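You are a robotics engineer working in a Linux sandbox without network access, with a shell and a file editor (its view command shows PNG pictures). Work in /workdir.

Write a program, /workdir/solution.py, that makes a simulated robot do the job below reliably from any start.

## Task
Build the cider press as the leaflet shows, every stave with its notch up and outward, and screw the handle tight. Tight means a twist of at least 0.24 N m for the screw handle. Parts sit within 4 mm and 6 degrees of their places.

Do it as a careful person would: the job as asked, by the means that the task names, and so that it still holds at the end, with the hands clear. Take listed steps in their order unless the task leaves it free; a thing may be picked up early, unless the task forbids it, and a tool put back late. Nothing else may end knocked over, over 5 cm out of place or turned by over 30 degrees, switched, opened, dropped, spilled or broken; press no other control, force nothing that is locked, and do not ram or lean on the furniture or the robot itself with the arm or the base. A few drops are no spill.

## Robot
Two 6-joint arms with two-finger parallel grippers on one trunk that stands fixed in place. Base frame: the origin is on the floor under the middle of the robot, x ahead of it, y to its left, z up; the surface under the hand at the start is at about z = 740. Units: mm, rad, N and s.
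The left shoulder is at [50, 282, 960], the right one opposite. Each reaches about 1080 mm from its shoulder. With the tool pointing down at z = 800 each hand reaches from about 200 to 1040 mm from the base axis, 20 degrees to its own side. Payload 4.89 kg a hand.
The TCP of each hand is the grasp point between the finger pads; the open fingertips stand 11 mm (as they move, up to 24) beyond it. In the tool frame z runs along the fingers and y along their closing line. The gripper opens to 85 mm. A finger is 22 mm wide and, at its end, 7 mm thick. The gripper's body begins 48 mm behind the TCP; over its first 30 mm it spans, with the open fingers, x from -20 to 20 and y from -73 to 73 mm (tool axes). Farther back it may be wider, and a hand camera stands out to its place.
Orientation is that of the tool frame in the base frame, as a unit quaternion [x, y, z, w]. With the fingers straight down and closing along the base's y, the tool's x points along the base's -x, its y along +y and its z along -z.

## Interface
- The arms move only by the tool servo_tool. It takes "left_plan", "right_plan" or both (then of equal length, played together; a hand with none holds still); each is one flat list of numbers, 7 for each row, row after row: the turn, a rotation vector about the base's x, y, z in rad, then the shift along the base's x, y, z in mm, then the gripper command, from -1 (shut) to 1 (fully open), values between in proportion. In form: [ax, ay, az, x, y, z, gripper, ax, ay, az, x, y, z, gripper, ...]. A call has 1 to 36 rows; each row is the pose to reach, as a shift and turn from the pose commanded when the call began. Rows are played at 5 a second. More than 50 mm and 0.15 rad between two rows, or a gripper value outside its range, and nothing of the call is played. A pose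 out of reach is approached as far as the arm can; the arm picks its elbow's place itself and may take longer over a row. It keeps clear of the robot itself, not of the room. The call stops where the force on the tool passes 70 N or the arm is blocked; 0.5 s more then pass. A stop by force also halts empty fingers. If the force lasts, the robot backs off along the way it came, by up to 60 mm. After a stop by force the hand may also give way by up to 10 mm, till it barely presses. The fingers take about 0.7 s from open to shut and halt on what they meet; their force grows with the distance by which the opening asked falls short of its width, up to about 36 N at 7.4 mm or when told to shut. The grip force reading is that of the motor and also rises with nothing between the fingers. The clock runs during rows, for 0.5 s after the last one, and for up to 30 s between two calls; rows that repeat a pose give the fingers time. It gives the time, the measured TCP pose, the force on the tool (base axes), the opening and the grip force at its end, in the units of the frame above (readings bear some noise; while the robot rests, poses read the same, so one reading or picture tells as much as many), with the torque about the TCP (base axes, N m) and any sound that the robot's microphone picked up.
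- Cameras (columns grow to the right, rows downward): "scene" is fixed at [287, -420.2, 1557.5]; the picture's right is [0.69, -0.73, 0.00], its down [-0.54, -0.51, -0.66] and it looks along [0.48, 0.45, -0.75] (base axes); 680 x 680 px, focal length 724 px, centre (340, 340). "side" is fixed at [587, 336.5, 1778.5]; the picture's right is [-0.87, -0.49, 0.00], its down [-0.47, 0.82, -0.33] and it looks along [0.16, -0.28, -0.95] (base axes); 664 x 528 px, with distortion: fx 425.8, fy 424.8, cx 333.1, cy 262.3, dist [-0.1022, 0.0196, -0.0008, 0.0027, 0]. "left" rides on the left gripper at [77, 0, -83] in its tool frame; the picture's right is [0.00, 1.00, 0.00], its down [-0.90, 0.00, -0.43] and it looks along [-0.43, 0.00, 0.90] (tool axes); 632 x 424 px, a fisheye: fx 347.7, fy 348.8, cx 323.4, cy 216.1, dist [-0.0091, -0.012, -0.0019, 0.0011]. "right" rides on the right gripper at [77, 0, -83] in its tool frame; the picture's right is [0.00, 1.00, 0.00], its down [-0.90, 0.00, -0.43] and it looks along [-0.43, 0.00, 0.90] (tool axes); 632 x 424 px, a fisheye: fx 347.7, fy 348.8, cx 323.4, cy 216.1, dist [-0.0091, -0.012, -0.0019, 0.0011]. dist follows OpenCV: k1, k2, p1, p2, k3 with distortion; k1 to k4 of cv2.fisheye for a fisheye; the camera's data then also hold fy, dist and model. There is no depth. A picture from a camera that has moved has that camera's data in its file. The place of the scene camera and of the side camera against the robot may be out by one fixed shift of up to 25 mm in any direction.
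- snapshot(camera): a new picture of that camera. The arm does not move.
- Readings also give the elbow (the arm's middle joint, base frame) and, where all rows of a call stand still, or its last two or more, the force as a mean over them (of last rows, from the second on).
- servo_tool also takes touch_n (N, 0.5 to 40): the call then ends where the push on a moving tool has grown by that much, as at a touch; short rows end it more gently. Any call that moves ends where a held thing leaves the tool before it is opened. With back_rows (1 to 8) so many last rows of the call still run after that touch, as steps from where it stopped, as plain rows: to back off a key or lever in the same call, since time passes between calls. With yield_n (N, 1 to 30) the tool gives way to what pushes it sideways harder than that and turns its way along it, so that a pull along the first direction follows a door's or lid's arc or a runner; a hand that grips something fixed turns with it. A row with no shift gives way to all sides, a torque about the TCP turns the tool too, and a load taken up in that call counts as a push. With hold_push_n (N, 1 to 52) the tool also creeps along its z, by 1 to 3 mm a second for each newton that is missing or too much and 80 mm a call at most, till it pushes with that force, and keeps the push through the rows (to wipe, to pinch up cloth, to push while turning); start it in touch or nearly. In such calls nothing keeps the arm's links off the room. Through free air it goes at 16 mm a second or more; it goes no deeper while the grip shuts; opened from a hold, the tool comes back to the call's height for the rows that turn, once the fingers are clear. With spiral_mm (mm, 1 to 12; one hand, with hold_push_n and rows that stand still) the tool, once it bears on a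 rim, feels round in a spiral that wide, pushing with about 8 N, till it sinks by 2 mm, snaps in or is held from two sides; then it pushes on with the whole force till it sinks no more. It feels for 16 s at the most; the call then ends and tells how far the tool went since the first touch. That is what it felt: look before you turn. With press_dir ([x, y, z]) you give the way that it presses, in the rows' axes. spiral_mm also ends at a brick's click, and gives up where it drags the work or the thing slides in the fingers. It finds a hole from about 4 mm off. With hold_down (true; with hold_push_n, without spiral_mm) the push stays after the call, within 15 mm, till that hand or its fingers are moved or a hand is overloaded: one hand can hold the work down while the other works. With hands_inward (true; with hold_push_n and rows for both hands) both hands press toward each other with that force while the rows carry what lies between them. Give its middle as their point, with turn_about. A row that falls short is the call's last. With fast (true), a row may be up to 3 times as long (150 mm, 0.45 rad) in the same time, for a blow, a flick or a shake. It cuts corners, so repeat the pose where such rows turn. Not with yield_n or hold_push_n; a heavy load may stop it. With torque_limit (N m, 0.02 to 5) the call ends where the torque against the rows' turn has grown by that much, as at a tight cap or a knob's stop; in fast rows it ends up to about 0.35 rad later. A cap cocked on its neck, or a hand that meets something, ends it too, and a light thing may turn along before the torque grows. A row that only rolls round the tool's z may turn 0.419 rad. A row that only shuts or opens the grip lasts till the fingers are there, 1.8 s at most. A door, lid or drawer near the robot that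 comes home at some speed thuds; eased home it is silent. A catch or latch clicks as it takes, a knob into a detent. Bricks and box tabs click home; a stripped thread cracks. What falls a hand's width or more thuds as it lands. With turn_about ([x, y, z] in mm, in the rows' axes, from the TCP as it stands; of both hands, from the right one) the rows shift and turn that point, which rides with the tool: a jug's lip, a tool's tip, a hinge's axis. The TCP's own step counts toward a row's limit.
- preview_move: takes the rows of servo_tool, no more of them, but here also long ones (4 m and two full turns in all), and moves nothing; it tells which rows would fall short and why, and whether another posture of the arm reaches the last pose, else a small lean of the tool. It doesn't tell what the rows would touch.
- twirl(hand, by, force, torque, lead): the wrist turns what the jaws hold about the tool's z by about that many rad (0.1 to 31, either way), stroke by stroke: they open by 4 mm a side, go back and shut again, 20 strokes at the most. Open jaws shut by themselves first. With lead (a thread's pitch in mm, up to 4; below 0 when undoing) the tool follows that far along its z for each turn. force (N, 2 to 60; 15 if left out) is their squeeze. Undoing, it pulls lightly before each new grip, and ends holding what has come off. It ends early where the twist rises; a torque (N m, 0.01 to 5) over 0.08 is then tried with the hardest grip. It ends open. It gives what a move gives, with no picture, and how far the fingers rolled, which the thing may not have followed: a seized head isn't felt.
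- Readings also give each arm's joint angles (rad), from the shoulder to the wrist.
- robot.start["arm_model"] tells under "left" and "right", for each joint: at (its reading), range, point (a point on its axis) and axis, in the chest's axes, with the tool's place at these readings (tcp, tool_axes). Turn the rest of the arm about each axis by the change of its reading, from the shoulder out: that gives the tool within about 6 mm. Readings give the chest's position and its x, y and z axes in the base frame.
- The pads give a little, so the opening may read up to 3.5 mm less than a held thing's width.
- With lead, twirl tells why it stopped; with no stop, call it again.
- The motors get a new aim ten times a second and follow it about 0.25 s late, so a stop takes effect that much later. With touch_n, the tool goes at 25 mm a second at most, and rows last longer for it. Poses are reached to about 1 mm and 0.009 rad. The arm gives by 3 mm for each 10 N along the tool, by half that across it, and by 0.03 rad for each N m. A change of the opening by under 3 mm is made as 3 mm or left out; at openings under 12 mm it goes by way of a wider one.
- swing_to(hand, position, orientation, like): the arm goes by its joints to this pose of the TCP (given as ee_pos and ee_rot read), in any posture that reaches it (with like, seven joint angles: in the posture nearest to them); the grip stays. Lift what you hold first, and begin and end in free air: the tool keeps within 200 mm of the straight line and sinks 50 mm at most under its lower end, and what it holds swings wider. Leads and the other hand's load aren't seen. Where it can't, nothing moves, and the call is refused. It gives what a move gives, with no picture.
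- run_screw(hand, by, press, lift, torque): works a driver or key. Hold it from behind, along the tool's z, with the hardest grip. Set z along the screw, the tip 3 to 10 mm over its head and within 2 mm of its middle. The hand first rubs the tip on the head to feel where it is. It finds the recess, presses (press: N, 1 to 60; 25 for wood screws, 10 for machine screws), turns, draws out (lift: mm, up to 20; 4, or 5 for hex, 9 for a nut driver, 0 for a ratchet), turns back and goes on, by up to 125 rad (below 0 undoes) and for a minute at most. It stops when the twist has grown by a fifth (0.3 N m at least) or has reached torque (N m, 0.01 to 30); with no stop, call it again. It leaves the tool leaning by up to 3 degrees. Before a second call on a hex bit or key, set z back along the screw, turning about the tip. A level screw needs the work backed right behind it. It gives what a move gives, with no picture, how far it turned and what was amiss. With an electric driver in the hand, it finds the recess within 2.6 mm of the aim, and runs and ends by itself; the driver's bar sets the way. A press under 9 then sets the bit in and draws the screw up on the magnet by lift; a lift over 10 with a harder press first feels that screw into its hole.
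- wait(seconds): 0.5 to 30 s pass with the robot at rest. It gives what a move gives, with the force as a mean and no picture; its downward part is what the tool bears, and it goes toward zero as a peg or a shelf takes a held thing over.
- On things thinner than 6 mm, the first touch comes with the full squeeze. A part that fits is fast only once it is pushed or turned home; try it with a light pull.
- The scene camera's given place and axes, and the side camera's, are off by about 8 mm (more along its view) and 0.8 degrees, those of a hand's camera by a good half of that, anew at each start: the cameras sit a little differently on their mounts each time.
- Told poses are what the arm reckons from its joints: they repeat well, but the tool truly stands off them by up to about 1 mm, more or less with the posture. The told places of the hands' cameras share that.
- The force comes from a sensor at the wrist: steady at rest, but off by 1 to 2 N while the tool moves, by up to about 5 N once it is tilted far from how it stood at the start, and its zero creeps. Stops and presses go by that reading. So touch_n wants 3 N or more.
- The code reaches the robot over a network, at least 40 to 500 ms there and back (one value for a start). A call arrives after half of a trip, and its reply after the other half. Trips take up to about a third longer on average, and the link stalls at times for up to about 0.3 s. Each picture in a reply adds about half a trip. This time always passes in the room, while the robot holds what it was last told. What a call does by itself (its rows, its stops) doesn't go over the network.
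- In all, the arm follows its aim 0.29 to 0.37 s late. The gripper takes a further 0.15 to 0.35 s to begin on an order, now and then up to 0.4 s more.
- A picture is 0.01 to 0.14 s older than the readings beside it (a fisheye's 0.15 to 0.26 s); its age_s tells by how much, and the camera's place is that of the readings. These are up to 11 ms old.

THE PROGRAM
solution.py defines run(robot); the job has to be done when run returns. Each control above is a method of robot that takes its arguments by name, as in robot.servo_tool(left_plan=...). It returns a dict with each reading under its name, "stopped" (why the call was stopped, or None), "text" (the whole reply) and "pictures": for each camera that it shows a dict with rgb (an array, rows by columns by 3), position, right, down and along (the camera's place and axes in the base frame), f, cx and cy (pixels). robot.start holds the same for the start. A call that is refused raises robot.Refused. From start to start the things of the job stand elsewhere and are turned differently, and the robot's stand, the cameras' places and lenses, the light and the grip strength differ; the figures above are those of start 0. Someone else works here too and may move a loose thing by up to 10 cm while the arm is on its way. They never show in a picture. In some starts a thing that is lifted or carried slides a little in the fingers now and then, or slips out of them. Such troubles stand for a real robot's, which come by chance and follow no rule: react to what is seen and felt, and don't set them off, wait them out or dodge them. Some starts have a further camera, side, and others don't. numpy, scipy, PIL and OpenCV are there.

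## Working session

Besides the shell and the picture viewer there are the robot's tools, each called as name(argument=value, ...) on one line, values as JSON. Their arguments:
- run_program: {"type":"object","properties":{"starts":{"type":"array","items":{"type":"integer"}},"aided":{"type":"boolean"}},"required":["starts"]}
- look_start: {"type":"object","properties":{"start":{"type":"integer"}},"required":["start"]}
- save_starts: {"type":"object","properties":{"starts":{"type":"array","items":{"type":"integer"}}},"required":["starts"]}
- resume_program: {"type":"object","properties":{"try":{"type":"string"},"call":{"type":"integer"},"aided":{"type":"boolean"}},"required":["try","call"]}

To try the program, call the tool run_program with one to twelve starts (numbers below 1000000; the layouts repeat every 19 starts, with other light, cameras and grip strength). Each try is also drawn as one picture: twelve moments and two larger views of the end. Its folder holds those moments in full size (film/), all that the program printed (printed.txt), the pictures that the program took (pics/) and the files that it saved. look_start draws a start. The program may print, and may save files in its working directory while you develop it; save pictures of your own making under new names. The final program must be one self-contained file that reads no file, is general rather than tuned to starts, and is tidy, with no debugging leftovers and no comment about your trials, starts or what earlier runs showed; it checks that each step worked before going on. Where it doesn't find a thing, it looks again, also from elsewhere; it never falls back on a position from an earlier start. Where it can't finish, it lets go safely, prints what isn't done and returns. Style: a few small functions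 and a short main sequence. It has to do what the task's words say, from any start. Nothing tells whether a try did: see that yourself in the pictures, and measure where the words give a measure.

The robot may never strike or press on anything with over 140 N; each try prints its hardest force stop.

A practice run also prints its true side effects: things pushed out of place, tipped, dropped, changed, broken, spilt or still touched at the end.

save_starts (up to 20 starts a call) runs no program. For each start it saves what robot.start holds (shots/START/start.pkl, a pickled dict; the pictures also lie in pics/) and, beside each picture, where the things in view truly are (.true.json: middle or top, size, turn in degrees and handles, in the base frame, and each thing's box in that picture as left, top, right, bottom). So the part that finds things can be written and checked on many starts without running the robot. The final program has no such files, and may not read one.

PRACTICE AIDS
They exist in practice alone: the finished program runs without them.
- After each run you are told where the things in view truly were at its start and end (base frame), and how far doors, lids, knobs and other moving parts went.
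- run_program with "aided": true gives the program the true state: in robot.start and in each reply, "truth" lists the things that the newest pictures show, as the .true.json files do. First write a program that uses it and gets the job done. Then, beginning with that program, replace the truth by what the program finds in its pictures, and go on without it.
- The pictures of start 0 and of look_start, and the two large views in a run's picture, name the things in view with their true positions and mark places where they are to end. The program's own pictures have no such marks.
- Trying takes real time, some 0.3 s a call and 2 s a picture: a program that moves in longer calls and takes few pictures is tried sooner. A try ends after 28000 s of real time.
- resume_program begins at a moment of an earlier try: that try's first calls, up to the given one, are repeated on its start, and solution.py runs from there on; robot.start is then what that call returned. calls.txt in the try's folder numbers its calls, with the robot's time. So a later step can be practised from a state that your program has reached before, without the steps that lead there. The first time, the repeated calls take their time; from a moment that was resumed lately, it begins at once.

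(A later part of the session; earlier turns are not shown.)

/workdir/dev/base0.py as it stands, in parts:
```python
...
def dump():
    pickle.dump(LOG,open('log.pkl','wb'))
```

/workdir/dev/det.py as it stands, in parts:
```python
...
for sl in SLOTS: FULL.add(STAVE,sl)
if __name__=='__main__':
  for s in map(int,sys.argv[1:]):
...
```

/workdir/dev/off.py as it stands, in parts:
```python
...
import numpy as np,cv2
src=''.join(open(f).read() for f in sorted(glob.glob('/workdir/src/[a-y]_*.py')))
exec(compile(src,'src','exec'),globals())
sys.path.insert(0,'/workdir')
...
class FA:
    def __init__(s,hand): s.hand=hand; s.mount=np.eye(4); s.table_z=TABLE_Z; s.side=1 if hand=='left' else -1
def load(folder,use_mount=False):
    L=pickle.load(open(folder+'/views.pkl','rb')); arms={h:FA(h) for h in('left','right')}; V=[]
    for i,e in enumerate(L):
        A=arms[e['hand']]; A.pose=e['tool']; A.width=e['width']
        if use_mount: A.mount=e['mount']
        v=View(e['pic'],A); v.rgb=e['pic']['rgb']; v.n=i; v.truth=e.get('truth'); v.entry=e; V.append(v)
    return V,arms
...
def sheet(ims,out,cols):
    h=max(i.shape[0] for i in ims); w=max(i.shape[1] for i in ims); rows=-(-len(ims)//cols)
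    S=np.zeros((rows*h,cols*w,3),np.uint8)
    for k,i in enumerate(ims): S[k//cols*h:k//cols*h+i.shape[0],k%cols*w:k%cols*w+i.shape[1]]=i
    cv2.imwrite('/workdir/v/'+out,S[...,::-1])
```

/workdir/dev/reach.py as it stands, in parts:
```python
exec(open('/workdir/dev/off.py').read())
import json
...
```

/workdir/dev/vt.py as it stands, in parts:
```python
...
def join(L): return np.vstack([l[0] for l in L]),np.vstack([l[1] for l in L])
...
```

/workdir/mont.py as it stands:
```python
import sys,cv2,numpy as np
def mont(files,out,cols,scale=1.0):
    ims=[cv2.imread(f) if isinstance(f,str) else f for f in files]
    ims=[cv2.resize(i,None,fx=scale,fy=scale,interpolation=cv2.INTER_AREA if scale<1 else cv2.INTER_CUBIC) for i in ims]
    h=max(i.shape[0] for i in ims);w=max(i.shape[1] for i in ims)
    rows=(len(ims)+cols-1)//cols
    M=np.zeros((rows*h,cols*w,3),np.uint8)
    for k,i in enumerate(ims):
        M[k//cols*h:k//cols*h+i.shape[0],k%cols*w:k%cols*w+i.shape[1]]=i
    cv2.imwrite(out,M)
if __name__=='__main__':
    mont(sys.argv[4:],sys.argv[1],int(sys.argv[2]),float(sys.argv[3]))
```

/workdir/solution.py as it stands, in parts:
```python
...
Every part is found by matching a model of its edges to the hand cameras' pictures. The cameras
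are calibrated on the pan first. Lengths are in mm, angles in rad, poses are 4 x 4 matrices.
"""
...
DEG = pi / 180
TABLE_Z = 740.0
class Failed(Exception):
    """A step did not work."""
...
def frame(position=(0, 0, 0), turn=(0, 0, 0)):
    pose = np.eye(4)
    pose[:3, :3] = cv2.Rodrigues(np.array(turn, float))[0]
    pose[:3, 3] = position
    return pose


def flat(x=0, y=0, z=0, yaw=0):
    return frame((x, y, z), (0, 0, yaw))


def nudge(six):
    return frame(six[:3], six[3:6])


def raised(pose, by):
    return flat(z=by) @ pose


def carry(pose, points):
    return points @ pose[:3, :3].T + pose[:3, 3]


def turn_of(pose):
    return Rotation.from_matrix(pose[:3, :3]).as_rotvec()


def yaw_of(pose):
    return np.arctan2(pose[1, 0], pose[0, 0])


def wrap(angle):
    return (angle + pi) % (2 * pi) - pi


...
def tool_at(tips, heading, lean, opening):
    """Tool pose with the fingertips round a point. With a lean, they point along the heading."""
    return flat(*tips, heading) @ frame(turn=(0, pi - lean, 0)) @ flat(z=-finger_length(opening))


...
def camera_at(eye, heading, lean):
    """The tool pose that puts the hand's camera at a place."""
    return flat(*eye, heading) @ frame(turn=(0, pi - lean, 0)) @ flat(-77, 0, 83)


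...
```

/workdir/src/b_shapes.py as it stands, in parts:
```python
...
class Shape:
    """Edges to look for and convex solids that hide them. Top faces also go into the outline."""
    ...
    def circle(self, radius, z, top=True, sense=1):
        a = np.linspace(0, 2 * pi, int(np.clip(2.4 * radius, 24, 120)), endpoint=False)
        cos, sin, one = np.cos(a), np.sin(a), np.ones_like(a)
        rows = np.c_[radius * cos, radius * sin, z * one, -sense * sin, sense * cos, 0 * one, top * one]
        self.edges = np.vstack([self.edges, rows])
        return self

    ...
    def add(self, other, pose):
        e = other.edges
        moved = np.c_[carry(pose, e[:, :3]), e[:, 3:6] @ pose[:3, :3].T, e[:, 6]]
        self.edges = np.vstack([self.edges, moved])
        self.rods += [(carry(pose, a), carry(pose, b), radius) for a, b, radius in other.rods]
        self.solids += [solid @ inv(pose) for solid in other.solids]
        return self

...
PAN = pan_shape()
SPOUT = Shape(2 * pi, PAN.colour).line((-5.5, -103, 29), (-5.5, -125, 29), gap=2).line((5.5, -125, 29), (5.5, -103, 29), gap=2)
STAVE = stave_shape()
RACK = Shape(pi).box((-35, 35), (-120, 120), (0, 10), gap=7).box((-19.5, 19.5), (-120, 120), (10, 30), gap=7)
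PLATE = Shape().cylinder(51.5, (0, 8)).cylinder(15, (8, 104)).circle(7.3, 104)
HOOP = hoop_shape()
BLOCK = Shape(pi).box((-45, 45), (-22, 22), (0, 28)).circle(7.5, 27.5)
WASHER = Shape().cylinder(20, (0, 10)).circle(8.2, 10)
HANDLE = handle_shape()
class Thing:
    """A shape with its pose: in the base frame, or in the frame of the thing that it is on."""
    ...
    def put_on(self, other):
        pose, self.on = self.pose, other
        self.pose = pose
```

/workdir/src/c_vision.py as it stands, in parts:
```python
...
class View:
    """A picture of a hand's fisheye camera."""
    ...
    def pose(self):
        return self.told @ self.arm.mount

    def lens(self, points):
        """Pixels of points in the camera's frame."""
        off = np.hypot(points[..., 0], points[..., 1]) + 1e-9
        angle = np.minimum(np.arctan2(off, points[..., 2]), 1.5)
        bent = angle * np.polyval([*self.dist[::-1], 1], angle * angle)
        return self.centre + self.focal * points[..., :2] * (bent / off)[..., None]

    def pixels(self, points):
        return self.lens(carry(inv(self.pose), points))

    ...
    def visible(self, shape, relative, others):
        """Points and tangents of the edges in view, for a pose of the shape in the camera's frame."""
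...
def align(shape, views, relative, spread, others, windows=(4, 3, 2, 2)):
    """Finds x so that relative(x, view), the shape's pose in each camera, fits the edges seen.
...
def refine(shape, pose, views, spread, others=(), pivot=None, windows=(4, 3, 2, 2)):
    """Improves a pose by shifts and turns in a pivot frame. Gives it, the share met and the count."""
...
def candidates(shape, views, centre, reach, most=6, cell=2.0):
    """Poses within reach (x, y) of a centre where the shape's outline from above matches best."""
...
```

```bash
cd /workdir && python3 - <<'EOF'
s=open('src/c_vision.py').read()
s=s.replace('''        return self.told @ self.arm.mount''','''        return self.arm.offset @ self.told @ self.arm.mount''')
open('src/c_vision.py','w').write(s)
s=open('dev/off.py').read()
s=s.replace("s.table_z=TABLE_Z;","s.offset=np.eye(4);").replace("if use_mount: A.mount=e['mount']","if use_mount: A.mount=L[-1]['mounts'][e['hand']]; A.offset=L[-1]['offsets'][e['hand']]")
s=s.replace("glob.glob('/workdir/src/[a-y]_*.py')))","glob.glob('/workdir/src/[a-y]_*.py')))\nsrc=src.replace('def run(robot)','def run_(robot)')")
open('dev/off.py','w').write(s)
EOF
cat > src/d_arm.py <<'EOF'
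# ---------------------------------------------------------------- arms

class Arm:
    """One arm with its gripper and camera."""

    ROLL_LIMIT = 2.98

    def __init__(self, robot, hand):
        self.robot, self.hand, self.side = robot, hand, 1 if hand == "left" else -1
        self.base = np.add(robot.start["chest position"], robot.start["arm_model"][hand]["point"][0])
        self.mount = np.eye(4)          # the camera's true pose in its told frame
        self.offset = np.eye(4)         # the shift that makes both arms agree at the pan
        self.opening = 85.0             # as last asked
        self.read(robot.start)

    def read(self, reply):
        self.told = frame(reply[self.hand + "_ee_pos"], Rotation.from_quat(reply[self.hand + "_ee_rot"]).as_rotvec())
        self.width = reply[self.hand + "_width"]
        self.force = np.array(reply[self.hand + "_contact_force"])
        self.torque = np.array(reply[self.hand + "_wrist_torque"])
        return reply

    @property
    def pose(self):
        return self.offset @ self.told

    def posture(self, pose):
        """For a tool pose: how much farther the elbow could stretch, the swivel and the wrist's roll."""
        wrist = pose[:3, 3] - 242 * pose[:3, 2] - self.base
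        swivel = np.arctan2(wrist[1], wrist[0]) + self.side * np.arcsin(min(1, 134 / norm(wrist[:2])))
        across = np.array([-np.sin(swivel), np.cos(swivel), 0])
        link = np.cross(pose[:3, 2], across)
        link /= norm(link)
        span = norm(wrist - wrist @ across * across - 100 * link)
        return min(817 - span, span - 150), swivel, np.arctan2(link @ -pose[:3, 1], link @ -pose[:3, 0])

    def slack(self, *poses):
        """The least room to the arm's limits over some tool poses; below zero they are out of reach."""
        return min(min(stretch - 8, 400 * (self.ROLL_LIMIT - abs(roll))) for stretch, _, roll in map(self.posture, poses))

    def in_reach(self, pose):
        """The pose, drawn back toward the shoulder as far as needed."""
        back = (self.base - pose[:3, 3])[:2]
        for pulled in (flat(*back * share) @ pose for share in np.arange(0, 0.5, 0.005)):
            if self.posture(pulled)[0] > 10:
                return pulled
        return pose

    def path(self, start, goal, step):
        """Poses along a straight line, rolling the way that the wrist allows."""
        (_, swivel0, roll0), (_, swivel1, roll1) = self.posture(start), self.posture(goal)
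        yaw = swivel1 - swivel0 + roll1 - roll0
        rest = turn_of(flat(yaw=-yaw) @ goal @ inv(start))
        shift = goal[:3, 3] - start[:3, 3]
        count = int(max(norm(shift) / step, (abs(yaw) + norm(rest)) / 0.13)) + 1
        shares = [0.3, *np.arange(count) + 1, count + 0.7, count + 1] if count > 3 and step > 10 else np.arange(count) + 1
        poses = []
        for share in np.array(shares) / shares[-1]:
            poses.append(flat(yaw=share * yaw) @ frame(turn=share * rest) @ start)
            poses[-1][:3, 3] = start[:3, 3] + share * shift
        return [self.in_reach(pose) for pose in poses]

    def play(self, poses, **options):
        """Runs through tool poses; gives why the arm stopped short, or None."""
        while poses:
            turns = [turn_of(pose @ inv(self.pose)) for pose in poses[:36]]
            count = next((i for i, turn in enumerate(turns) if norm(turn) > 2.9), len(turns))
            rows = [[*turn, *pose[:3, 3] - self.pose[:3, 3], self.opening / 42.5 - 1] for turn, pose in zip(turns[:count], poses)]
            reply = self.read(self.robot.servo_tool(**{self.hand + "_plan": np.ravel(rows).tolist()}, **options))
            self.text = reply["text"] #D
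            poses = poses[count:]
            if reply["stopped"]:
                return reply["stopped"]
        return None

    def move(self, *goals, step=35, **options):
        legs = zip((self.pose, *goals), goals)
        return self.play([pose for start, goal in legs for pose in self.path(start, goal, step)], **options)

    def travel(self, goal, height):
        """Goes up, across with the TCP at a height or above, and down."""
        corners = [self.in_reach(raised(pose, height - pose[2, 3])) for pose in (self.pose, goal) if pose[2, 3] < height]
        stopped = self.move(*corners, goal)
        if stopped:
            raise Failed(f"the {self.hand} arm was stopped on its way: {stopped}")

    def grip(self, opening):
        self.opening = opening
        self.play([self.pose] * 3)
        return self.width

    def look(self):
        return View(self.robot.snapshot(camera=self.hand)["pictures"][self.hand], self)


EOF
cat > src/e_bench.py <<'EOF'
# ---------------------------------------------------------------- finding things

SURVEY = ((450, 200, -25), (580, 300, -15), (720, 230, -8))
SLOTS = [flat(0, 38 * k - 95, 10) for k in range(6)]
SOCKETS = [flat(yaw=k * pi / 6) @ flat(60.5, 0, 26) for k in range(12)]


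def camera_at(eye, heading, lean):
    """The tool pose that puts the hand's camera at a place."""
    return flat(*eye, heading) @ frame(turn=(0, pi - lean, 0)) @ flat(-77, 0, 83)


def calibrate(arm, views, pose):
    """Finds how the camera sits on the arm from several views of the pan; gives the pan's pose."""
    singles = [refine(PAN, candidates(PAN, [view], pose[:3, 3], (25, 25), 1, 1.5)[0], [view], (3, 3, 6, .01, .01, .02))[0]
               for view in views]
    yaw = np.angle(sum(np.exp(12j * yaw_of(single)) for single in singles)) / 12
    pose, spread = flat(*pose[:3, 3], yaw), np.array([3, 3, 6, .01, .01, .01, 10, 10, 1.5, 1e-4, 1e-4, .02])
    marks = np.array([(70, 0, 40), (0, 70, 40), (-70, 0, 40), (0, -70, 40)])
    seen = [view.pixels(carry(flat(*single[:3, 3], yaw + wrap(12 * (yaw_of(single) - yaw)) / 12), marks))
            for view, single in zip(views, singles)]

    def relative(x, view):
        return inv(view.pose @ nudge(x[:6])) @ pose @ nudge(x[6:])

    def misses(x):
        return np.r_[x, np.ravel([view.lens(carry(relative(x * spread, view), marks)) for view in views]) - np.ravel(seen)]

    x = least_squares(misses, np.zeros(12), loss="soft_l1").x * spread
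    arm.mount, pose = arm.mount @ nudge(x[:6]), pose @ nudge(x[6:])
    x, share, _ = align(PAN, views, relative, spread, [], (3, 2, 2, 1.5))
    arm.mount, pose = arm.mount @ nudge(x[:6]), pose @ nudge(x[6:])
    log('calibrated', arm.hand, share, pose, arm.mount) #D
    return pose, share


def merit(share, count):
    return share * count / (count + 100)


class Bench:
    """The two arms and what they know of the things on the table."""

    def __init__(self, robot):
        self.arms = [Arm(robot, "left"), Arm(robot, "right")]
        self.pan = Thing("pan", PAN)
        self.things = []

    def solids(self, *but):
        return [solid for thing in self.things if thing not in but for solid in thing.shape.solids @ inv(thing.pose)]

    def park(self, arm):
        rest = tool_at((450, 470 * arm.side, 1070), 0, 0, 85)
        if norm(arm.pose[:3, 3] - rest[:3, 3]) > 10:
            arm.travel(rest, 1050)

    def use(self, arm):
        self.park(self.arms[arm is self.arms[0]])

    def survey(self):
        views = []
        for arm in self.arms:
            self.use(arm)
            for x, y, lean in SURVEY:
                arm.travel(camera_at((x, y * arm.side, 1230), 0, lean * DEG), 1050)
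                views.append(arm.look())
        return views

    def find(self, shape, views, centre=(600, 0, TABLE_Z), reach=(400, 620), but=()):
        others = self.solids(*but)
        fits = [refine(shape, pose, views, (4, 4, 1, 1e-4, 1e-4, .05), others) for pose in candidates(shape, views, centre, reach, 6, 2.5)]
        pose, share, count = max(fits, key=lambda fit: merit(*fit[1:]))
        log('find', pose, share, count) #D
        return pose if merit(share, count) > 0.4 else None

    def set_up(self):
        views = self.survey()
        pose = candidates(PAN, views, (600, 0, TABLE_Z), (400, 400), 1, 3.0)[0]
        for arm in self.arms[::-1]:
            self.use(arm)
            heading, close = np.arctan2(*(pose[:3, 3] - arm.base)[1::-1]), []
            for turn, lean, back in ((-100, 0, 0), (0, 25, 90), (0, -20, -20), (100, 0, 0)):
                tips = carry(flat(*pose[:3, 3], heading), np.array([-back, 0, 235]))
                arm.travel(arm.in_reach(tool_at(tips, heading + turn * DEG, lean * DEG, 85)), 980)
                close.append(arm.look())
            seen, share = calibrate(arm, close, pose)
            if self.pan.local is None:
                pose = flat(*seen[:2, 3], TABLE_Z, yaw_of(seen))
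            arm.offset = frame(pose[:3, 3] - seen[:3, 3])
            self.pan.pose = pose
        turned = [pose @ flat(yaw=k * pi / 6) for k in range(12)]
        shares = [merit(*refine(SPOUT, pose, close, [1e-4] * 6, windows=(2,))[1:]) for pose in turned]
        log('spout', np.array(shares)) #D
        self.pan.pose = turned[np.argmax(shares)]
        self.things.append(self.pan)
        full = Shape(2 * pi).add(RACK, flat())
        for slot in SLOTS:
            full.add(STAVE, slot)
        for _ in range(2):
            rack = Thing("rack", RACK, self.find(full, views))
            self.things += [rack] + [Thing("stave", STAVE, slot, rack) for slot in SLOTS]
        for name, shape in (("hoop", HOOP), ("plate", PLATE), ("block", BLOCK), ("handle", HANDLE), ("washer", WASHER)):
            self.things.append(Thing(name, shape, self.find(shape, views)))

    def named(self, name):
        return [thing for thing in self.things if thing.name == name]

    def fit(self, thing, views, spread=(2, 2, .7, 1e-4, 1e-4, .02), pivot=None):
        pose, share, count = refine(thing.shape, thing.pose, views, spread, self.solids(thing), pivot, (5, 3, 2, 2))
        pv = thing.pose if pivot is None else pivot #D
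        log('  fit', thing.name, views[-1].n, inv(pv) @ pose @ inv(thing.pose) @ pv, share, count) #D
        thing.pose = pose
        note(views[-1], self, thing) #D
        return share

    def fit_held(self, arm, thing, view):
        return self.fit(thing, [view], (2, .4, 2, .005, .03, .005), arm.pose @ flat(z=15))


EOF
sed -i 's/for solid in thing.shape.solids @ inv(thing.pose)\]/for solid in thing.solids()]/' src/e_bench.py
cat >> src/b_shapes.py <<'EOF'
    def solids(self):
        back = inv(self.pose)
        return [solid @ back for solid in self.shape.solids]


EOF
tail -20 src/b_shapes.py
cat > dev/dbg.py <<'EOF'


# ================= development only
import pickle as _pk, time as _tm
_LOG=[]; _NOTES=[]; _ARMS={}; _TXT=[]; _CALLS=[0]
def _fmt(a):
    if isinstance(a,np.ndarray) and a.shape==(4,4): return '[%s|%s]'%(' '.join('%.1f'%x for x in a[:3,3]),' '.join('%.1f'%x for x in turn_of(a)/DEG))
    if isinstance(a,np.ndarray): return '('+' '.join('%.2f'%x for x in a.ravel())+')'
    if isinstance(a,(float,np.floating)): return '%.2f'%a
    return str(a)
def log(*a):
    _TXT.append('%d: '%_CALLS[0]+' '.join(map(_fmt,a)))
def note(view,bench,thing):
    _NOTES.append((view.n,thing.name,thing.pose.copy(),[(t.name,t.pose.copy()) for t in bench.things if t is not thing and t.local is not None]))
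def _look2(self):
    r=self.robot.snapshot(camera=self.hand); pic=r["pictures"][self.hand]
    v=View(pic,self); v.n=len(_LOG); _ARMS[self.hand]=self
    _LOG.append(dict(pic=pic,hand=self.hand,tool=self.pose.copy(),width=self.width,truth=r.get('truth'),call=_CALLS[0]))
    return v
Arm.look=_look2
class _Count:
    def __init__(s,r): s._r=r; s.start=r.start; s.Refused=r.Refused
    def __getattr__(s,k):
        f=getattr(s._r,k)
        def g(**kw):
            _CALLS[0]+=1
            r=f(**kw)
            if k!='snapshot': _RAW.append((_CALLS[0],k,{a:b for a,b in kw.items() if 'plan' not in a},r.get('text')))
            return r
        return g
_RAW=[]
_run=run
def run(robot):
    try: _run(_Count(robot))
    finally:
        if _LOG: _LOG[-1].update(mounts={h:a.mount for h,a in _ARMS.items()},offsets={h:a.offset for h,a in _ARMS.items()})
        _pk.dump(_LOG,open('views.pkl','wb')); _pk.dump(_NOTES,open('notes.pkl','wb'))
        open('log.txt','w').write('\n'.join(_TXT)+'\n'); open('raw.txt','w').write('\n'.join('## %d %s %s\n%s'%r for r in _RAW))
EOF
cat > dev/e4.py <<'EOF'
def stave_grip(side, lean=20):
    return tool_at((-2.5, side * (3.2 + 0.28 * (lean - 20)), 95.3), side * pi / 2, lean * DEG, 8)


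def rel(a, b):
    return inv(a) @ b


def pick(bench, arm, thing, grip, opening, hover, lift):
    bench.use(arm)
    arm.opening = opening
    arm.travel(arm.in_reach(raised(thing.pose @ grip, hover + 40) @ flat(z=-40)), 990)
    view = arm.look()
    if thing.on is not None:
        bench.fit(thing.on, [view])
    bench.fit(thing, [view])
    arm.move(raised(thing.pose @ grip, hover))
    bench.fit(thing, [arm.look()])
    stop = arm.move(thing.pose @ grip, step=5, touch_n=6)
    log('down', stop, rel(thing.pose @ grip, arm.pose), arm.force, arm.width)
    f0 = arm.force
    arm.grip(0)
    log('shut', arm.width, arm.force, arm.torque)
    thing.put_on(arm)
    stop = arm.move(raised(arm.pose, lift), step=8)
    log('lifted', stop, arm.width, arm.force - f0, arm.torque)
    bench.fit_held(arm, thing, arm.look())


def place(bench, arm, thing, local, high, entry, opening, back=0):
    pan = bench.pan
    goal = lambda up: raised(pan.pose @ local, up) @ inv(thing.local)
    away = frame(back * arm.pose[:3, 0] * 0)
    arm.travel(arm.in_reach(goal(high) @ flat(back, 0, -back)), 955 + arm.pose[2, 3] - thing.pose[2, 3])
    view = arm.look()
    bench.fit_held(arm, thing, view)
    bench.fit(pan, [view])
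    arm.move(goal(high), goal(entry + 6), step=20)
    view = arm.look()
    bench.fit_held(arm, thing, view)
    if not back:
        bench.fit(pan, [view])
    arm.move(goal(entry + 5))
    log('over', rel(pan.pose @ local, thing.pose), arm.force)
    stop = arm.move(goal(-4), step=3, touch_n=5)
    log('inserted', stop, rel(pan.pose @ local, thing.pose), arm.force, arm.torque)
    bench.fit_held(arm, thing, arm.look())
    thing.put_on(pan)
    arm.grip(opening)
    log('open', arm.width, arm.force)
    stop = arm.move(arm.pose @ flat(z=-45), step=10)
    thing.local = local
    view = arm.look()
    bench.fit(pan, [view])
    bench.fit(thing, [view], (1, 1, 1, .02, .02, .02))


def run(robot):
    bench = Bench(robot)
    bench.set_up()
    pan = bench.pan
    left, right = bench.arms
    plate = bench.named("plate")[0]
    grip = tool_at((5.8, 0, 80), 0, 35 * DEG, 30)
    arm = right
    plate.pose = flat(*plate.pose[:3, 3], np.arctan2(*(plate.pose[:3, 3] - arm.base)[1::-1]))
    pick(bench, arm, plate, grip, 55, 40, 30)
    yaw = np.arctan2(*(pan.pose[:3, 3] - arm.base)[1::-1]) - yaw_of(pan.pose)
    place(bench, arm, plate, flat(0, 0, 40, yaw), 175, 160, 55, 70)
    for k in range(12):
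        free = [s for s in bench.named("stave") if s.on is not pan]
        options = [(s, a, stave_grip(side)) for s in free for a in bench.arms for side in (1, -1)]
        target = pan.pose @ SOCKETS[k]
        s, arm, grip = max(options, key=lambda o: min(60, o[1].slack(o[0].pose @ o[2], target @ o[2], raised(target, 125) @ o[2])) + 20 * (o[0].pose[1, 3] * o[1].side > 0))
        log('== stave', k, arm.hand, s.pose)
        pick(bench, arm, s, grip, 22, 30, 35)
        place(bench, arm, s, SOCKETS[k], 125, 14, 18)
    for arm in bench.arms:
        bench.park(arm)
EOF
cat > mk.sh <<'EOF'
#!/bin/bash
# dev build: ./mk.sh [main]
cd /workdir; if [ -n "$1" ]; then cat src/[a-y]_*.py "$@" dev/dbg.py > solution.py; else cat src/*_*.py dev/dbg.py > solution.py; fi; python3 -c "import ast;ast.parse(open('solution.py').read())"
EOF
chmod +x mk.sh; ./mk.sh dev/e4.py
```

```text
        self.name, self.shape, self.local, self.on = name, shape, local, on

    @property
    def pose(self):
        return self.local if self.on is None else self.on.pose @ self.local

    @pose.setter
    def pose(self, pose):
        self.local = pose if self.on is None else inv(self.on.pose) @ pose

    def put_on(self, other):
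        pose, self.on = self.pose, other
        self.pose = pose


    def solids(self):
        back = inv(self.pose)
        return [solid @ back for solid in self.shape.solids]
```

run_program(starts=[1], aided=true)

```text
start 1: the program ran to its end; ended at 520 s after 272 calls; force stops 0; side effects: none; picture: runs/006_start1/film.png
truly, at the start (base frame, mm): cider press pan middle [475.0, 180.0, 840.0], turned -80.0 degrees; basket stave middle [560.0, 532.0, 806.0], turned -177.0 degrees; basket stave middle [562.0, 494.0, 806.0], turned -177.0 degrees; basket stave middle [564.0, 456.0, 806.0], turned -177.0 degrees; basket stave middle [566.0, 418.0, 806.0], turned -177.0 degrees; basket stave middle [568.0, 380.0, 806.0], turned -177.0 degrees; basket stave middle [569.0, 342.0, 806.0], turned -177.0 degrees; basket stave middle [590.0, -53.0, 806.0], turned 179.0 degrees; basket stave middle [589.0, -91.0, 806.0], turned 179.0 degrees; basket stave middle [589.0, -129.0, 806.0], turned 179.0 degrees; basket stave middle [588.0, -167.0, 806.0], turned 179.0 degrees; basket stave middle [587.0, -205.0, 806.0], turned 179.0 degrees; basket stave middle [586.0, -243.0, 806.0], turned 179.0 degrees; basket hoop middle [391.0, 421.0, 750.0], turned 11.0 degrees; pressing plate middle [476.0, -62.0, 792.0], turned -172.0 degrees; pressing block middle [792.0, -174.0, 754.0], turned -67.0 degrees
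truly, at the end (base frame, mm): cider press pan middle [475.0, 180.0, 840.0], turned -80.0 degrees; basket stave middle [497.0, 122.0, 820.0], turned -80.0 degrees; basket stave middle [526.0, 136.0, 820.0], turned -50.0 degrees; basket stave middle [545.0, 162.0, 820.0], turned -20.0 degrees; basket stave middle [548.0, 192.0, 820.0], turned 10.0 degrees; basket stave middle [534.0, 221.0, 820.0], turned 39.0 degrees; basket stave middle [508.0, 239.0, 820.0], turned 70.0 degrees; basket stave middle [512.0, 307.0, 746.0], turned 96.0 degrees; basket stave middle [449.0, 229.0, 820.0], turned 130.0 degrees; basket stave middle [431.0, 203.0, 820.0], turned 161.0 degrees; basket stave middle [428.0, 172.0, 820.0], turned -171.0 degrees; basket stave middle [441.0, 144.0, 820.0], turned -140.0 degrees; basket stave middle [467.0, 126.0, 820.0], turned -110.0 degrees; basket hoop middle [391.0, 421.0, 750.0], turned 11.0 degrees; pressing plate middle [488.0, 183.0, 832.0], turned -159.0 degrees; pressing block middle [792.0, -174.0, 754.0], turned -67.0 degrees
```

```bash
cd /workdir && ls runs/006_start1; cut -c1-220 runs/006_start1/log.txt | head -90
```

```text
calls.txt
film
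film.png
log.txt
notes.pkl
pics
printed.txt
raw.txt
solution.py
views.pkl
22: calibrated right 0.94 [487.5 182.0 741.0|0.0 -0.0 10.2] [3.2 6.2 5.1|0.3 0.9 -0.3]
31: calibrated left 0.94 [486.9 183.4 738.8|0.0 0.0 9.9] [4.3 1.2 0.4|0.1 0.1 0.2]
31: spout (0.01 0.00 0.00 0.01 0.01 0.00 0.00 0.00 0.00 0.20 0.00 0.01)
31: find [563.6 436.6 739.6|-0.0 -0.0 -177.1] 0.73 1892
31: find [587.9 -147.4 738.0|-0.0 0.0 178.9] 0.59 3677
31: find [389.7 419.4 742.8|-0.0 0.0 11.0] 0.63 975
31: find [474.6 -62.0 739.8|0.0 0.0 0.0] 0.74 1197
31: find [792.0 -173.0 738.4|0.0 0.0 112.5] 0.79 422
31: find [316.3 -20.5 739.7|0.0 0.0 117.2] 0.74 358
31: find [503.9 -189.2 739.3|0.0 0.0 0.0] 0.88 472
34:   fit plate 14 [1.1 -1.8 0.7|-0.0 0.0 0.0] 0.91 208
36:   fit plate 15 [0.1 0.1 0.5|-0.0 0.0 0.0] 0.86 222
37: down None [0.4 -0.5 -0.5|0.3 0.1 0.1] (-1.20 -2.70 0.80) 55.00
38: shut 30.10 (-1.10 -2.80 0.90) (0.23 -0.05 0.09)
39: lifted None 30.10 (0.10 0.50 -4.10) (0.27 -0.13 0.06)
40:   fit plate 16 [-0.4 -1.2 0.4|0.2 0.3 -0.2] 0.90 255
42:   fit plate 17 [0.4 -0.5 -0.3|0.0 -0.0 -0.0] 0.94 265
42:   fit pan 17 [0.8 0.4 0.1|-0.0 0.0 0.2] 0.98 55
44:   fit plate 18 [-0.0 0.2 -0.2|-0.0 0.0 0.0] 0.87 265
45: over [-0.3 0.4 165.8|-0.2 0.1 0.2] (-1.80 -1.90 -2.60)
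46: inserted stopped in row 35 (right hand): the force on the tool changed by as much as was asked; the commanded pose now lies on the row's line, as far along as the tool got [0.1 -0.1 66.7|-0.3 0.1 0.1] (-0.60 0.00 -3.
47:   fit plate 19 [-0.1 -0.0 0.2|-0.1 -0.4 0.1] 0.94 265
48: open 55.70 (-1.50 -1.00 -0.60)
50:   fit pan 20 [0.1 -0.1 0.5|0.0 -0.0 -0.2] 0.90 284
50:   fit plate 20 [0.6 -0.1 0.5|-0.2 0.1 -0.0] 0.89 188
50: == stave 0 left [558.8 531.4 749.6|-0.0 -0.0 -177.1]
53:   fit rack 21 [-1.1 1.7 -1.0|-0.0 -0.0 -0.0] 0.88 179
53:   fit stave 21 [-0.1 0.2 0.1|-0.0 -0.0 -0.7] 0.75 87
55:   fit stave 22 [-0.6 -1.0 0.6|-0.0 -0.0 1.4] 0.69 110
56: down None [-0.4 -0.3 -0.2|0.3 0.1 0.2] (0.50 0.00 -0.30) 22.10
57: shut 12.80 (0.40 0.10 -0.10) (-0.02 0.24 -0.08)
58: lifted None 12.80 (0.40 0.20 -0.30) (-0.04 0.15 -0.09)
59:   fit stave 23 [-0.6 1.4 -0.8|-0.2 -0.1 -0.0] 0.85 119
61:   fit stave 24 [-1.0 1.1 0.8|-0.0 0.1 0.0] 0.87 122
61:   fit pan 24 [-0.5 -0.4 -0.2|-0.0 0.0 -0.3] 0.84 353
63:   fit stave 25 [0.8 0.2 -0.8|-0.1 -0.4 -0.1] 0.90 124
63:   fit pan 25 [-0.2 0.3 -0.2|-0.0 0.0 0.2] 0.69 387
64: over [1.4 -0.1 18.8|-0.1 -0.4 -0.2] (0.30 0.80 -0.10)
65: inserted stopped in row 8 (left hand): the force on the tool changed by as much as was asked; the commanded pose now lies on the row's line, as far along as the tool got [-0.1 0.0 -1.7|-0.0 0.2 -0.2] (1.20 0.20 1.20)
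66:   fit stave 26 [1.1 -0.1 -0.8|-0.3 0.4 -0.0] 0.78 124
67: open 17.60 (0.50 0.30 0.40)
69:   fit pan 27 [0.1 -0.1 -0.1|-0.0 0.0 -0.3] 0.78 396
69:   fit stave 27 [-0.1 -0.1 0.0|0.5 -0.0 0.1] 0.71 143
69: == stave 1 left [561.9 491.9 748.6|-0.0 -0.0 -177.1]
71:   fit rack 28 [-0.1 0.1 -0.8|-0.0 -0.0 -0.1] 0.80 180
71:   fit stave 28 [-0.2 0.2 0.2|-0.0 0.0 0.2] 0.89 111
73:   fit stave 29 [-0.3 -1.4 0.7|-0.0 -0.0 0.5] 0.70 113
74: down None [0.8 -0.4 -0.1|-0.3 0.0 0.0] (0.90 0.50 0.30) 21.80
75: shut 13.10 (1.40 0.10 0.30) (0.00 0.23 -0.10)
76: lifted None 13.10 (0.20 -0.10 -0.80) (-0.06 0.19 -0.10)
77:   fit stave 30 [-1.5 1.4 0.2|0.2 0.1 0.0] 0.67 86
79:   fit stave 31 [-1.5 1.6 1.1|0.1 -0.0 -0.0] 0.86 91
79:   fit pan 31 [-0.1 0.0 0.5|0.0 0.0 0.0] 0.89 328
81:   fit stave 32 [0.3 0.0 -0.3|0.2 0.3 -0.1] 0.82 55
81:   fit pan 32 [-0.2 0.3 -0.3|-0.0 0.0 0.4] 0.77 341
82: over [-0.5 -0.8 18.9|0.0 0.2 -0.1] (-0.90 0.40 0.40)
83: inserted stopped in row 8 (left hand): the force on the tool changed by as much as was asked; the commanded pose now lies on the row's line, as far along as the tool got [0.6 0.8 -3.7|0.1 -0.3 0.3] (-0.30 0.30 1.00) 
84:   fit stave 33 [-0.3 -0.0 -0.3|-0.1 -0.2 -0.0] 0.61 51
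85: open 17.90 (-0.10 0.00 0.60)
87:   fit pan 34 [0.2 -0.1 0.1|-0.0 0.0 0.1] 0.79 365
87:   fit stave 34 [-0.3 -0.2 -0.7|0.6 0.3 0.4] 0.71 63
87: == stave 2 left [564.0 453.9 747.9|-0.0 -0.0 -177.1]
89:   fit rack 35 [0.3 -0.3 -0.2|-0.0 -0.0 0.0] 0.83 126
89:   fit stave 35 [-0.2 0.2 0.2|-0.0 -0.0 -0.2] 0.90 111
91:   fit stave 36 [-0.0 -0.1 0.3|-0.0 -0.0 0.8] 0.83 110
92: down None [0.4 0.2 0.3|0.0 0.0 -0.2] (1.00 0.00 0.10) 22.10
93: shut 12.80 (0.80 0.30 0.30) (-0.02 0.13 -0.08)
94: lifted None 12.80 (-0.40 0.20 -0.80) (-0.05 0.12 -0.08)
95:   fit stave 37 [0.1 1.5 0.3|-0.1 -0.6 0.0] 0.47 136
97:   fit stave 38 [-0.6 1.3 -0.3|-0.6 -0.1 0.2] 0.41 117
97:   fit pan 38 [-0.2 -1.2 -0.6|0.0 0.0 -0.3] 0.90 314
99:   fit stave 39 [0.1 0.2 0.0|0.0 0.1 -0.0] 0.56 52
99:   fit pan 39 [-0.0 1.3 0.6|-0.0 -0.0 0.3] 0.77 332
100: over [0.5 -0.9 19.3|-0.1 -0.4 0.3] (-1.10 0.10 0.10)
101: inserted None [-0.8 0.6 -3.8|0.2 0.3 -0.3] (-1.50 0.10 1.60) (-0.04 -0.24 -0.03)
102:   fit stave 40 [0.2 0.0 -0.6|0.2 1.4 -0.1] 0.62 50
103: open 17.90 (-0.70 0.00 1.10)
105:   fit pan 41 [-0.3 -0.4 0.1|-0.0 -0.0 0.0] 0.81 350
105:   fit stave 41 [0.3 -0.0 -0.1|0.1 -0.0 0.1] 0.83 69
105: == stave 3 left [565.6 416.2 747.7|-0.0 -0.0 -177.1]
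107:   fit rack 42 [0.1 -0.4 -0.1|-0.0 -0.0 -0.0] 0.84 104
107:   fit stave 42 [-0.0 0.7 0.1|-0.0 0.0 -0.4] 0.90 111
109:   fit stave 43 [-0.3 -0.1 0.2|-0.0 -0.0 0.5] 0.85 110
110: down None [0.4 0.4 0.0|-0.2 0.2 0.3] (1.10 -0.10 0.40) 22.10
111: shut 13.10 (-0.20 0.00 0.00) (-0.02 0.22 -0.06)
112: lifted None 12.80 (-0.40 0.10 -0.90) (0.00 0.12 -0.09)
113:   fit stave 44 [-1.5 1.4 -0.7|-0.4 0.3 0.1] 0.47 135
116:   fit stave 45 [-1.3 1.0 0.2|0.3 -0.1 -0.0] 0.85 86
116:   fit pan 45 [0.3 0.3 -0.2|-0.0 -0.0 -0.4] 0.95 294
118:   fit stave 46 [0.1 0.3 -0.1|0.0 0.1 0.0] 0.73 48
```

View /workdir/runs/006_start1/film.png

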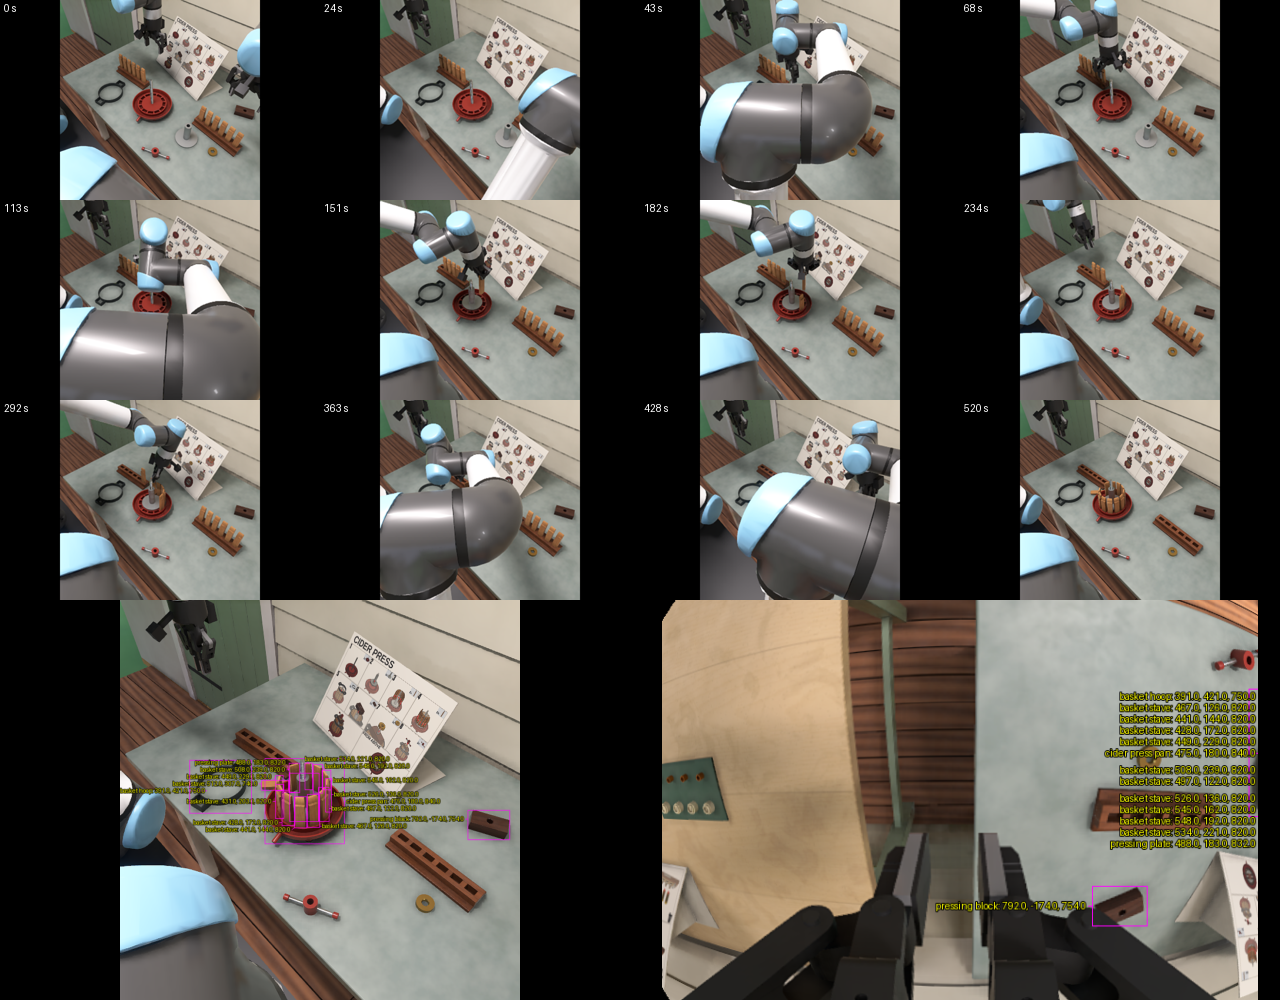

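```bash
cd /workdir && grep -A14 "^## 46 " runs/006_start1/raw.txt | cut -c1-600; grep -n -A18 "== stave 6" runs/006_start1/log.txt | sed 's/stopped in row \([0-9]*\).*tool got/STOP\1/' | cut -c1-220; grep -E "shut|inserted" runs/006_start1/log.txt | sed 's/stopped in row \([0-9]*\).*tool got/STOP\1/'
cat > dev/show.py <<'EOF'
"""show.py run out cols scale n...  : overlays the last fit of views"""
exec(open('/workdir/dev/off.py').read())
SH={'pan':PAN,'rack':RACK,'stave':STAVE,'hoop':HOOP,'plate':PLATE,'block':BLOCK,'handle':HANDLE,'washer':WASHER}
def show(run,ns,out='a.png',cols=3,scale=1.,crop=None,plain=False):
    V,arms=load(run,True); N=pickle.load(open(run+'/notes.pkl','rb')); ims=[]
    for n in ns:
        v=V[n]; im=cv2.resize(v.rgb,None,fx=scale,fy=scale,interpolation=cv2.INTER_CUBIC).copy()
        for k,(m,name,pose,rest) in enumerate([x for x in N if x[0]==n and not plain]):
            sh=SH[name]; others=[s@inv(p) for nm,p in rest for s in SH[nm].solids]
            p,t=v.visible(sh,inv(v.pose)@pose,others)
            for q in (v.pixels(carry(pose,p))+.5)*scale-.5 if len(p) else []: cv2.circle(im,(int(round(q[0])),int(round(q[1]))),1 if scale>1.9 else 0,[(0,255,0),(0,255,255),(255,0,255)][k%3],-1)
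        if crop: x0,y0,x1,y1=[int(c*scale) for c in crop]; im=im[y0:y1,x0:x1].copy()
        cv2.putText(im,str(n),(4,16),0,.6,(255,255,0),2); ims.append(im)
    sheet(ims,out,cols)
if __name__=='__main__':
    a=sys.argv[1:]; crop=None; plain=False
    if 'plain' in a: a.remove('plain'); plain=True
    for x in list(a):
        if ',' in x: crop=tuple(map(int,x.split(','))); a.remove(x)
    show(glob.glob('runs/'+a[0])[0],[int(x) for x in a[3:]],'a.png',int(a[1]),float(a[2]),crop,plain)
EOF
python3 dev/show.py 006* 4 2.5 230,100,420,380 21 22 23 25 27 29 30 34
```

```text
## 46 servo_tool {'touch_n': 5}
time_s: 121.8
left_ee_pos: [449.6, 471.8, 1079.7]
left_ee_rot: [0.0, 1.0, 0.002, 0.001]
left_contact_force: [-0.1, -0.2, 0.2]
left_wrist_torque: [0.02, -0.01, -0.02]
left_width: 85.1
left_finger_force: 0.0
left_joint angles: [-0.478, -0.288, 0.0, 1.976, 1.691, 1.574, -0.478]
left_elbow: [-43.9, 358.0, 1368.0]
right_ee_pos: [482.4, 175.6, 947.0]
right_ee_rot: [-0.438, 0.847, 0.137, 0.269]
right_contact_force: [-0.6, 0.0, -3.7]
right_wrist_torque: [0.2, -0.18, -0.04]
right_width: 30.1
134:162: == stave 6 right [589.7 -52.4 748.0|-0.0 0.0 178.9]
135-165:   fit rack 63 [-1.3 0.6 0.0|0.0 -0.0 -0.1] 0.88 56
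136-165:   fit stave 63 [0.3 -1.3 0.1|0.0 0.0 0.2] 0.91 57
137-167:   fit stave 64 [0.3 -0.9 0.1|0.0 0.0 0.5] 0.78 50
138-168: down None [0.1 0.6 -0.3|-0.1 -0.4 -0.0] (-0.30 -0.80 0.00) 22.40
139-169: shut 12.80 (-0.80 -0.80 0.00) (0.11 0.02 -0.03)
140-170: lifted None 12.80 (-0.50 0.40 -1.00) (0.12 -0.08 -0.07)
141-171:   fit stave 65 [-0.3 -0.2 -0.1|0.0 -0.6 -0.0] 0.11 66
142-173:   fit stave 66 [0.7 0.7 -0.6|0.0 0.7 0.0] 0.16 94
143-173:   fit pan 66 [0.5 -0.6 -0.4|0.0 0.0 0.2] 0.89 187
144-175:   fit stave 67 [-0.6 0.2 -0.3|0.3 0.4 -0.2] 0.32 94
145-175:   fit pan 67 [-0.3 0.9 0.5|0.0 0.0 0.5] 0.74 236
146-176: over [0.1 0.5 20.8|0.2 -0.2 0.1] (-0.20 -1.40 6.90)
147-177: inserted STOP3 [0.7 0.8 20.7|0.4 -0.3 0.1] (-0.20 -1.40 2.10) (0.11 0.02 0.04)
148-178:   fit stave 68 [0.1 0.1 0.3|0.0 -0.2 -0.0] 0.21 94
149-179: open 18.20 (-0.50 -1.50 0.40)
150-181:   fit pan 69 [-0.2 -0.1 0.3|-0.0 -0.0 -0.2] 0.75 255
151-181:   fit stave 69 [0.6 0.5 -0.4|-1.3 -0.6 -1.3] 0.49 106
152-181: == stave 7 right [590.4 -91.0 748.0|-0.0 0.0 178.8]
38: shut 30.10 (-1.10 -2.80 0.90) (0.23 -0.05 0.09)
46: inserted STOP35 [0.1 -0.1 66.7|-0.3 0.1 0.1] (-0.60 0.00 -3.70) (0.20 -0.18 -0.04)
57: shut 12.80 (0.40 0.10 -0.10) (-0.02 0.24 -0.08)
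65: inserted STOP8 [-0.1 0.0 -1.7|-0.0 0.2 -0.2] (1.20 0.20 1.20) (-0.16 0.10 -0.03)
75: shut 13.10 (1.40 0.10 0.30) (0.00 0.23 -0.10)
83: inserted STOP8 [0.6 0.8 -3.7|0.1 -0.3 0.3] (-0.30 0.30 1.00) (-0.01 -0.09 0.00)
93: shut 12.80 (0.80 0.30 0.30) (-0.02 0.13 -0.08)
101: inserted None [-0.8 0.6 -3.8|0.2 0.3 -0.3] (-1.50 0.10 1.60) (-0.04 -0.24 -0.03)
111: shut 13.10 (-0.20 0.00 0.00) (-0.02 0.22 -0.06)
120: inserted None [0.5 -0.0 -2.9|0.1 -0.2 0.4] (-1.90 0.20 2.10) (0.03 -0.25 -0.06)
131: shut 13.10 (0.80 0.20 0.00) (-0.03 0.18 -0.09)
140: inserted STOP8 [0.8 -0.3 -2.8|-0.3 -0.3 -0.1] (-2.10 -0.10 1.10) (0.04 -0.30 -0.07)
150: shut 13.10 (-1.60 -0.60 0.30) (0.07 -0.26 -0.05)
158: inserted STOP8 [-0.1 -0.2 -1.2|0.1 0.2 -0.2] (0.90 0.60 1.10) (0.01 0.09 -0.05)
169: shut 12.80 (-0.80 -0.80 0.00) (0.11 0.02 -0.03)
177: inserted STOP3 [0.7 0.8 20.7|0.4 -0.3 0.1] (-0.20 -1.40 2.10) (0.11 0.02 0.04)
187: shut 12.80 (-1.50 -0.10 0.00) (0.05 0.00 -0.06)
195: inserted None [0.3 -0.9 -1.9|-0.2 -0.1 -0.2] (-0.80 -0.70 4.00) (-0.01 -0.10 -0.02)
205: shut 8.00 (-0.90 -0.10 2.10) (0.02 -0.04 -0.05)
213: inserted None [-0.6 -1.3 -2.4|-0.4 0.2 -0.0] (-1.20 2.10 3.00) (0.29 -0.22 -0.09)
223: shut 8.00 (0.90 1.20 3.90) (-0.01 0.16 -0.09)
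231: inserted STOP8 [-0.7 0.1 -1.4|0.1 0.2 -0.0] (1.00 0.60 0.90) (-0.06 0.08 -0.05)
241: shut 8.00 (1.00 0.90 3.00) (-0.06 0.11 -0.06)
249: inserted None [-0.5 -0.1 -2.6|-0.1 -0.0 -0.1] (0.50 -0.10 4.30) (-0.04 0.11 -0.04)
259: shut 12.80 (1.30 1.00 1.00) (-0.07 0.33 -0.12)
267: inserted None [0.0 -0.2 -2.9|-0.1 0.1 -0.1] (-0.10 -0.90 3.90) (0.02 0.14 0.02)
```

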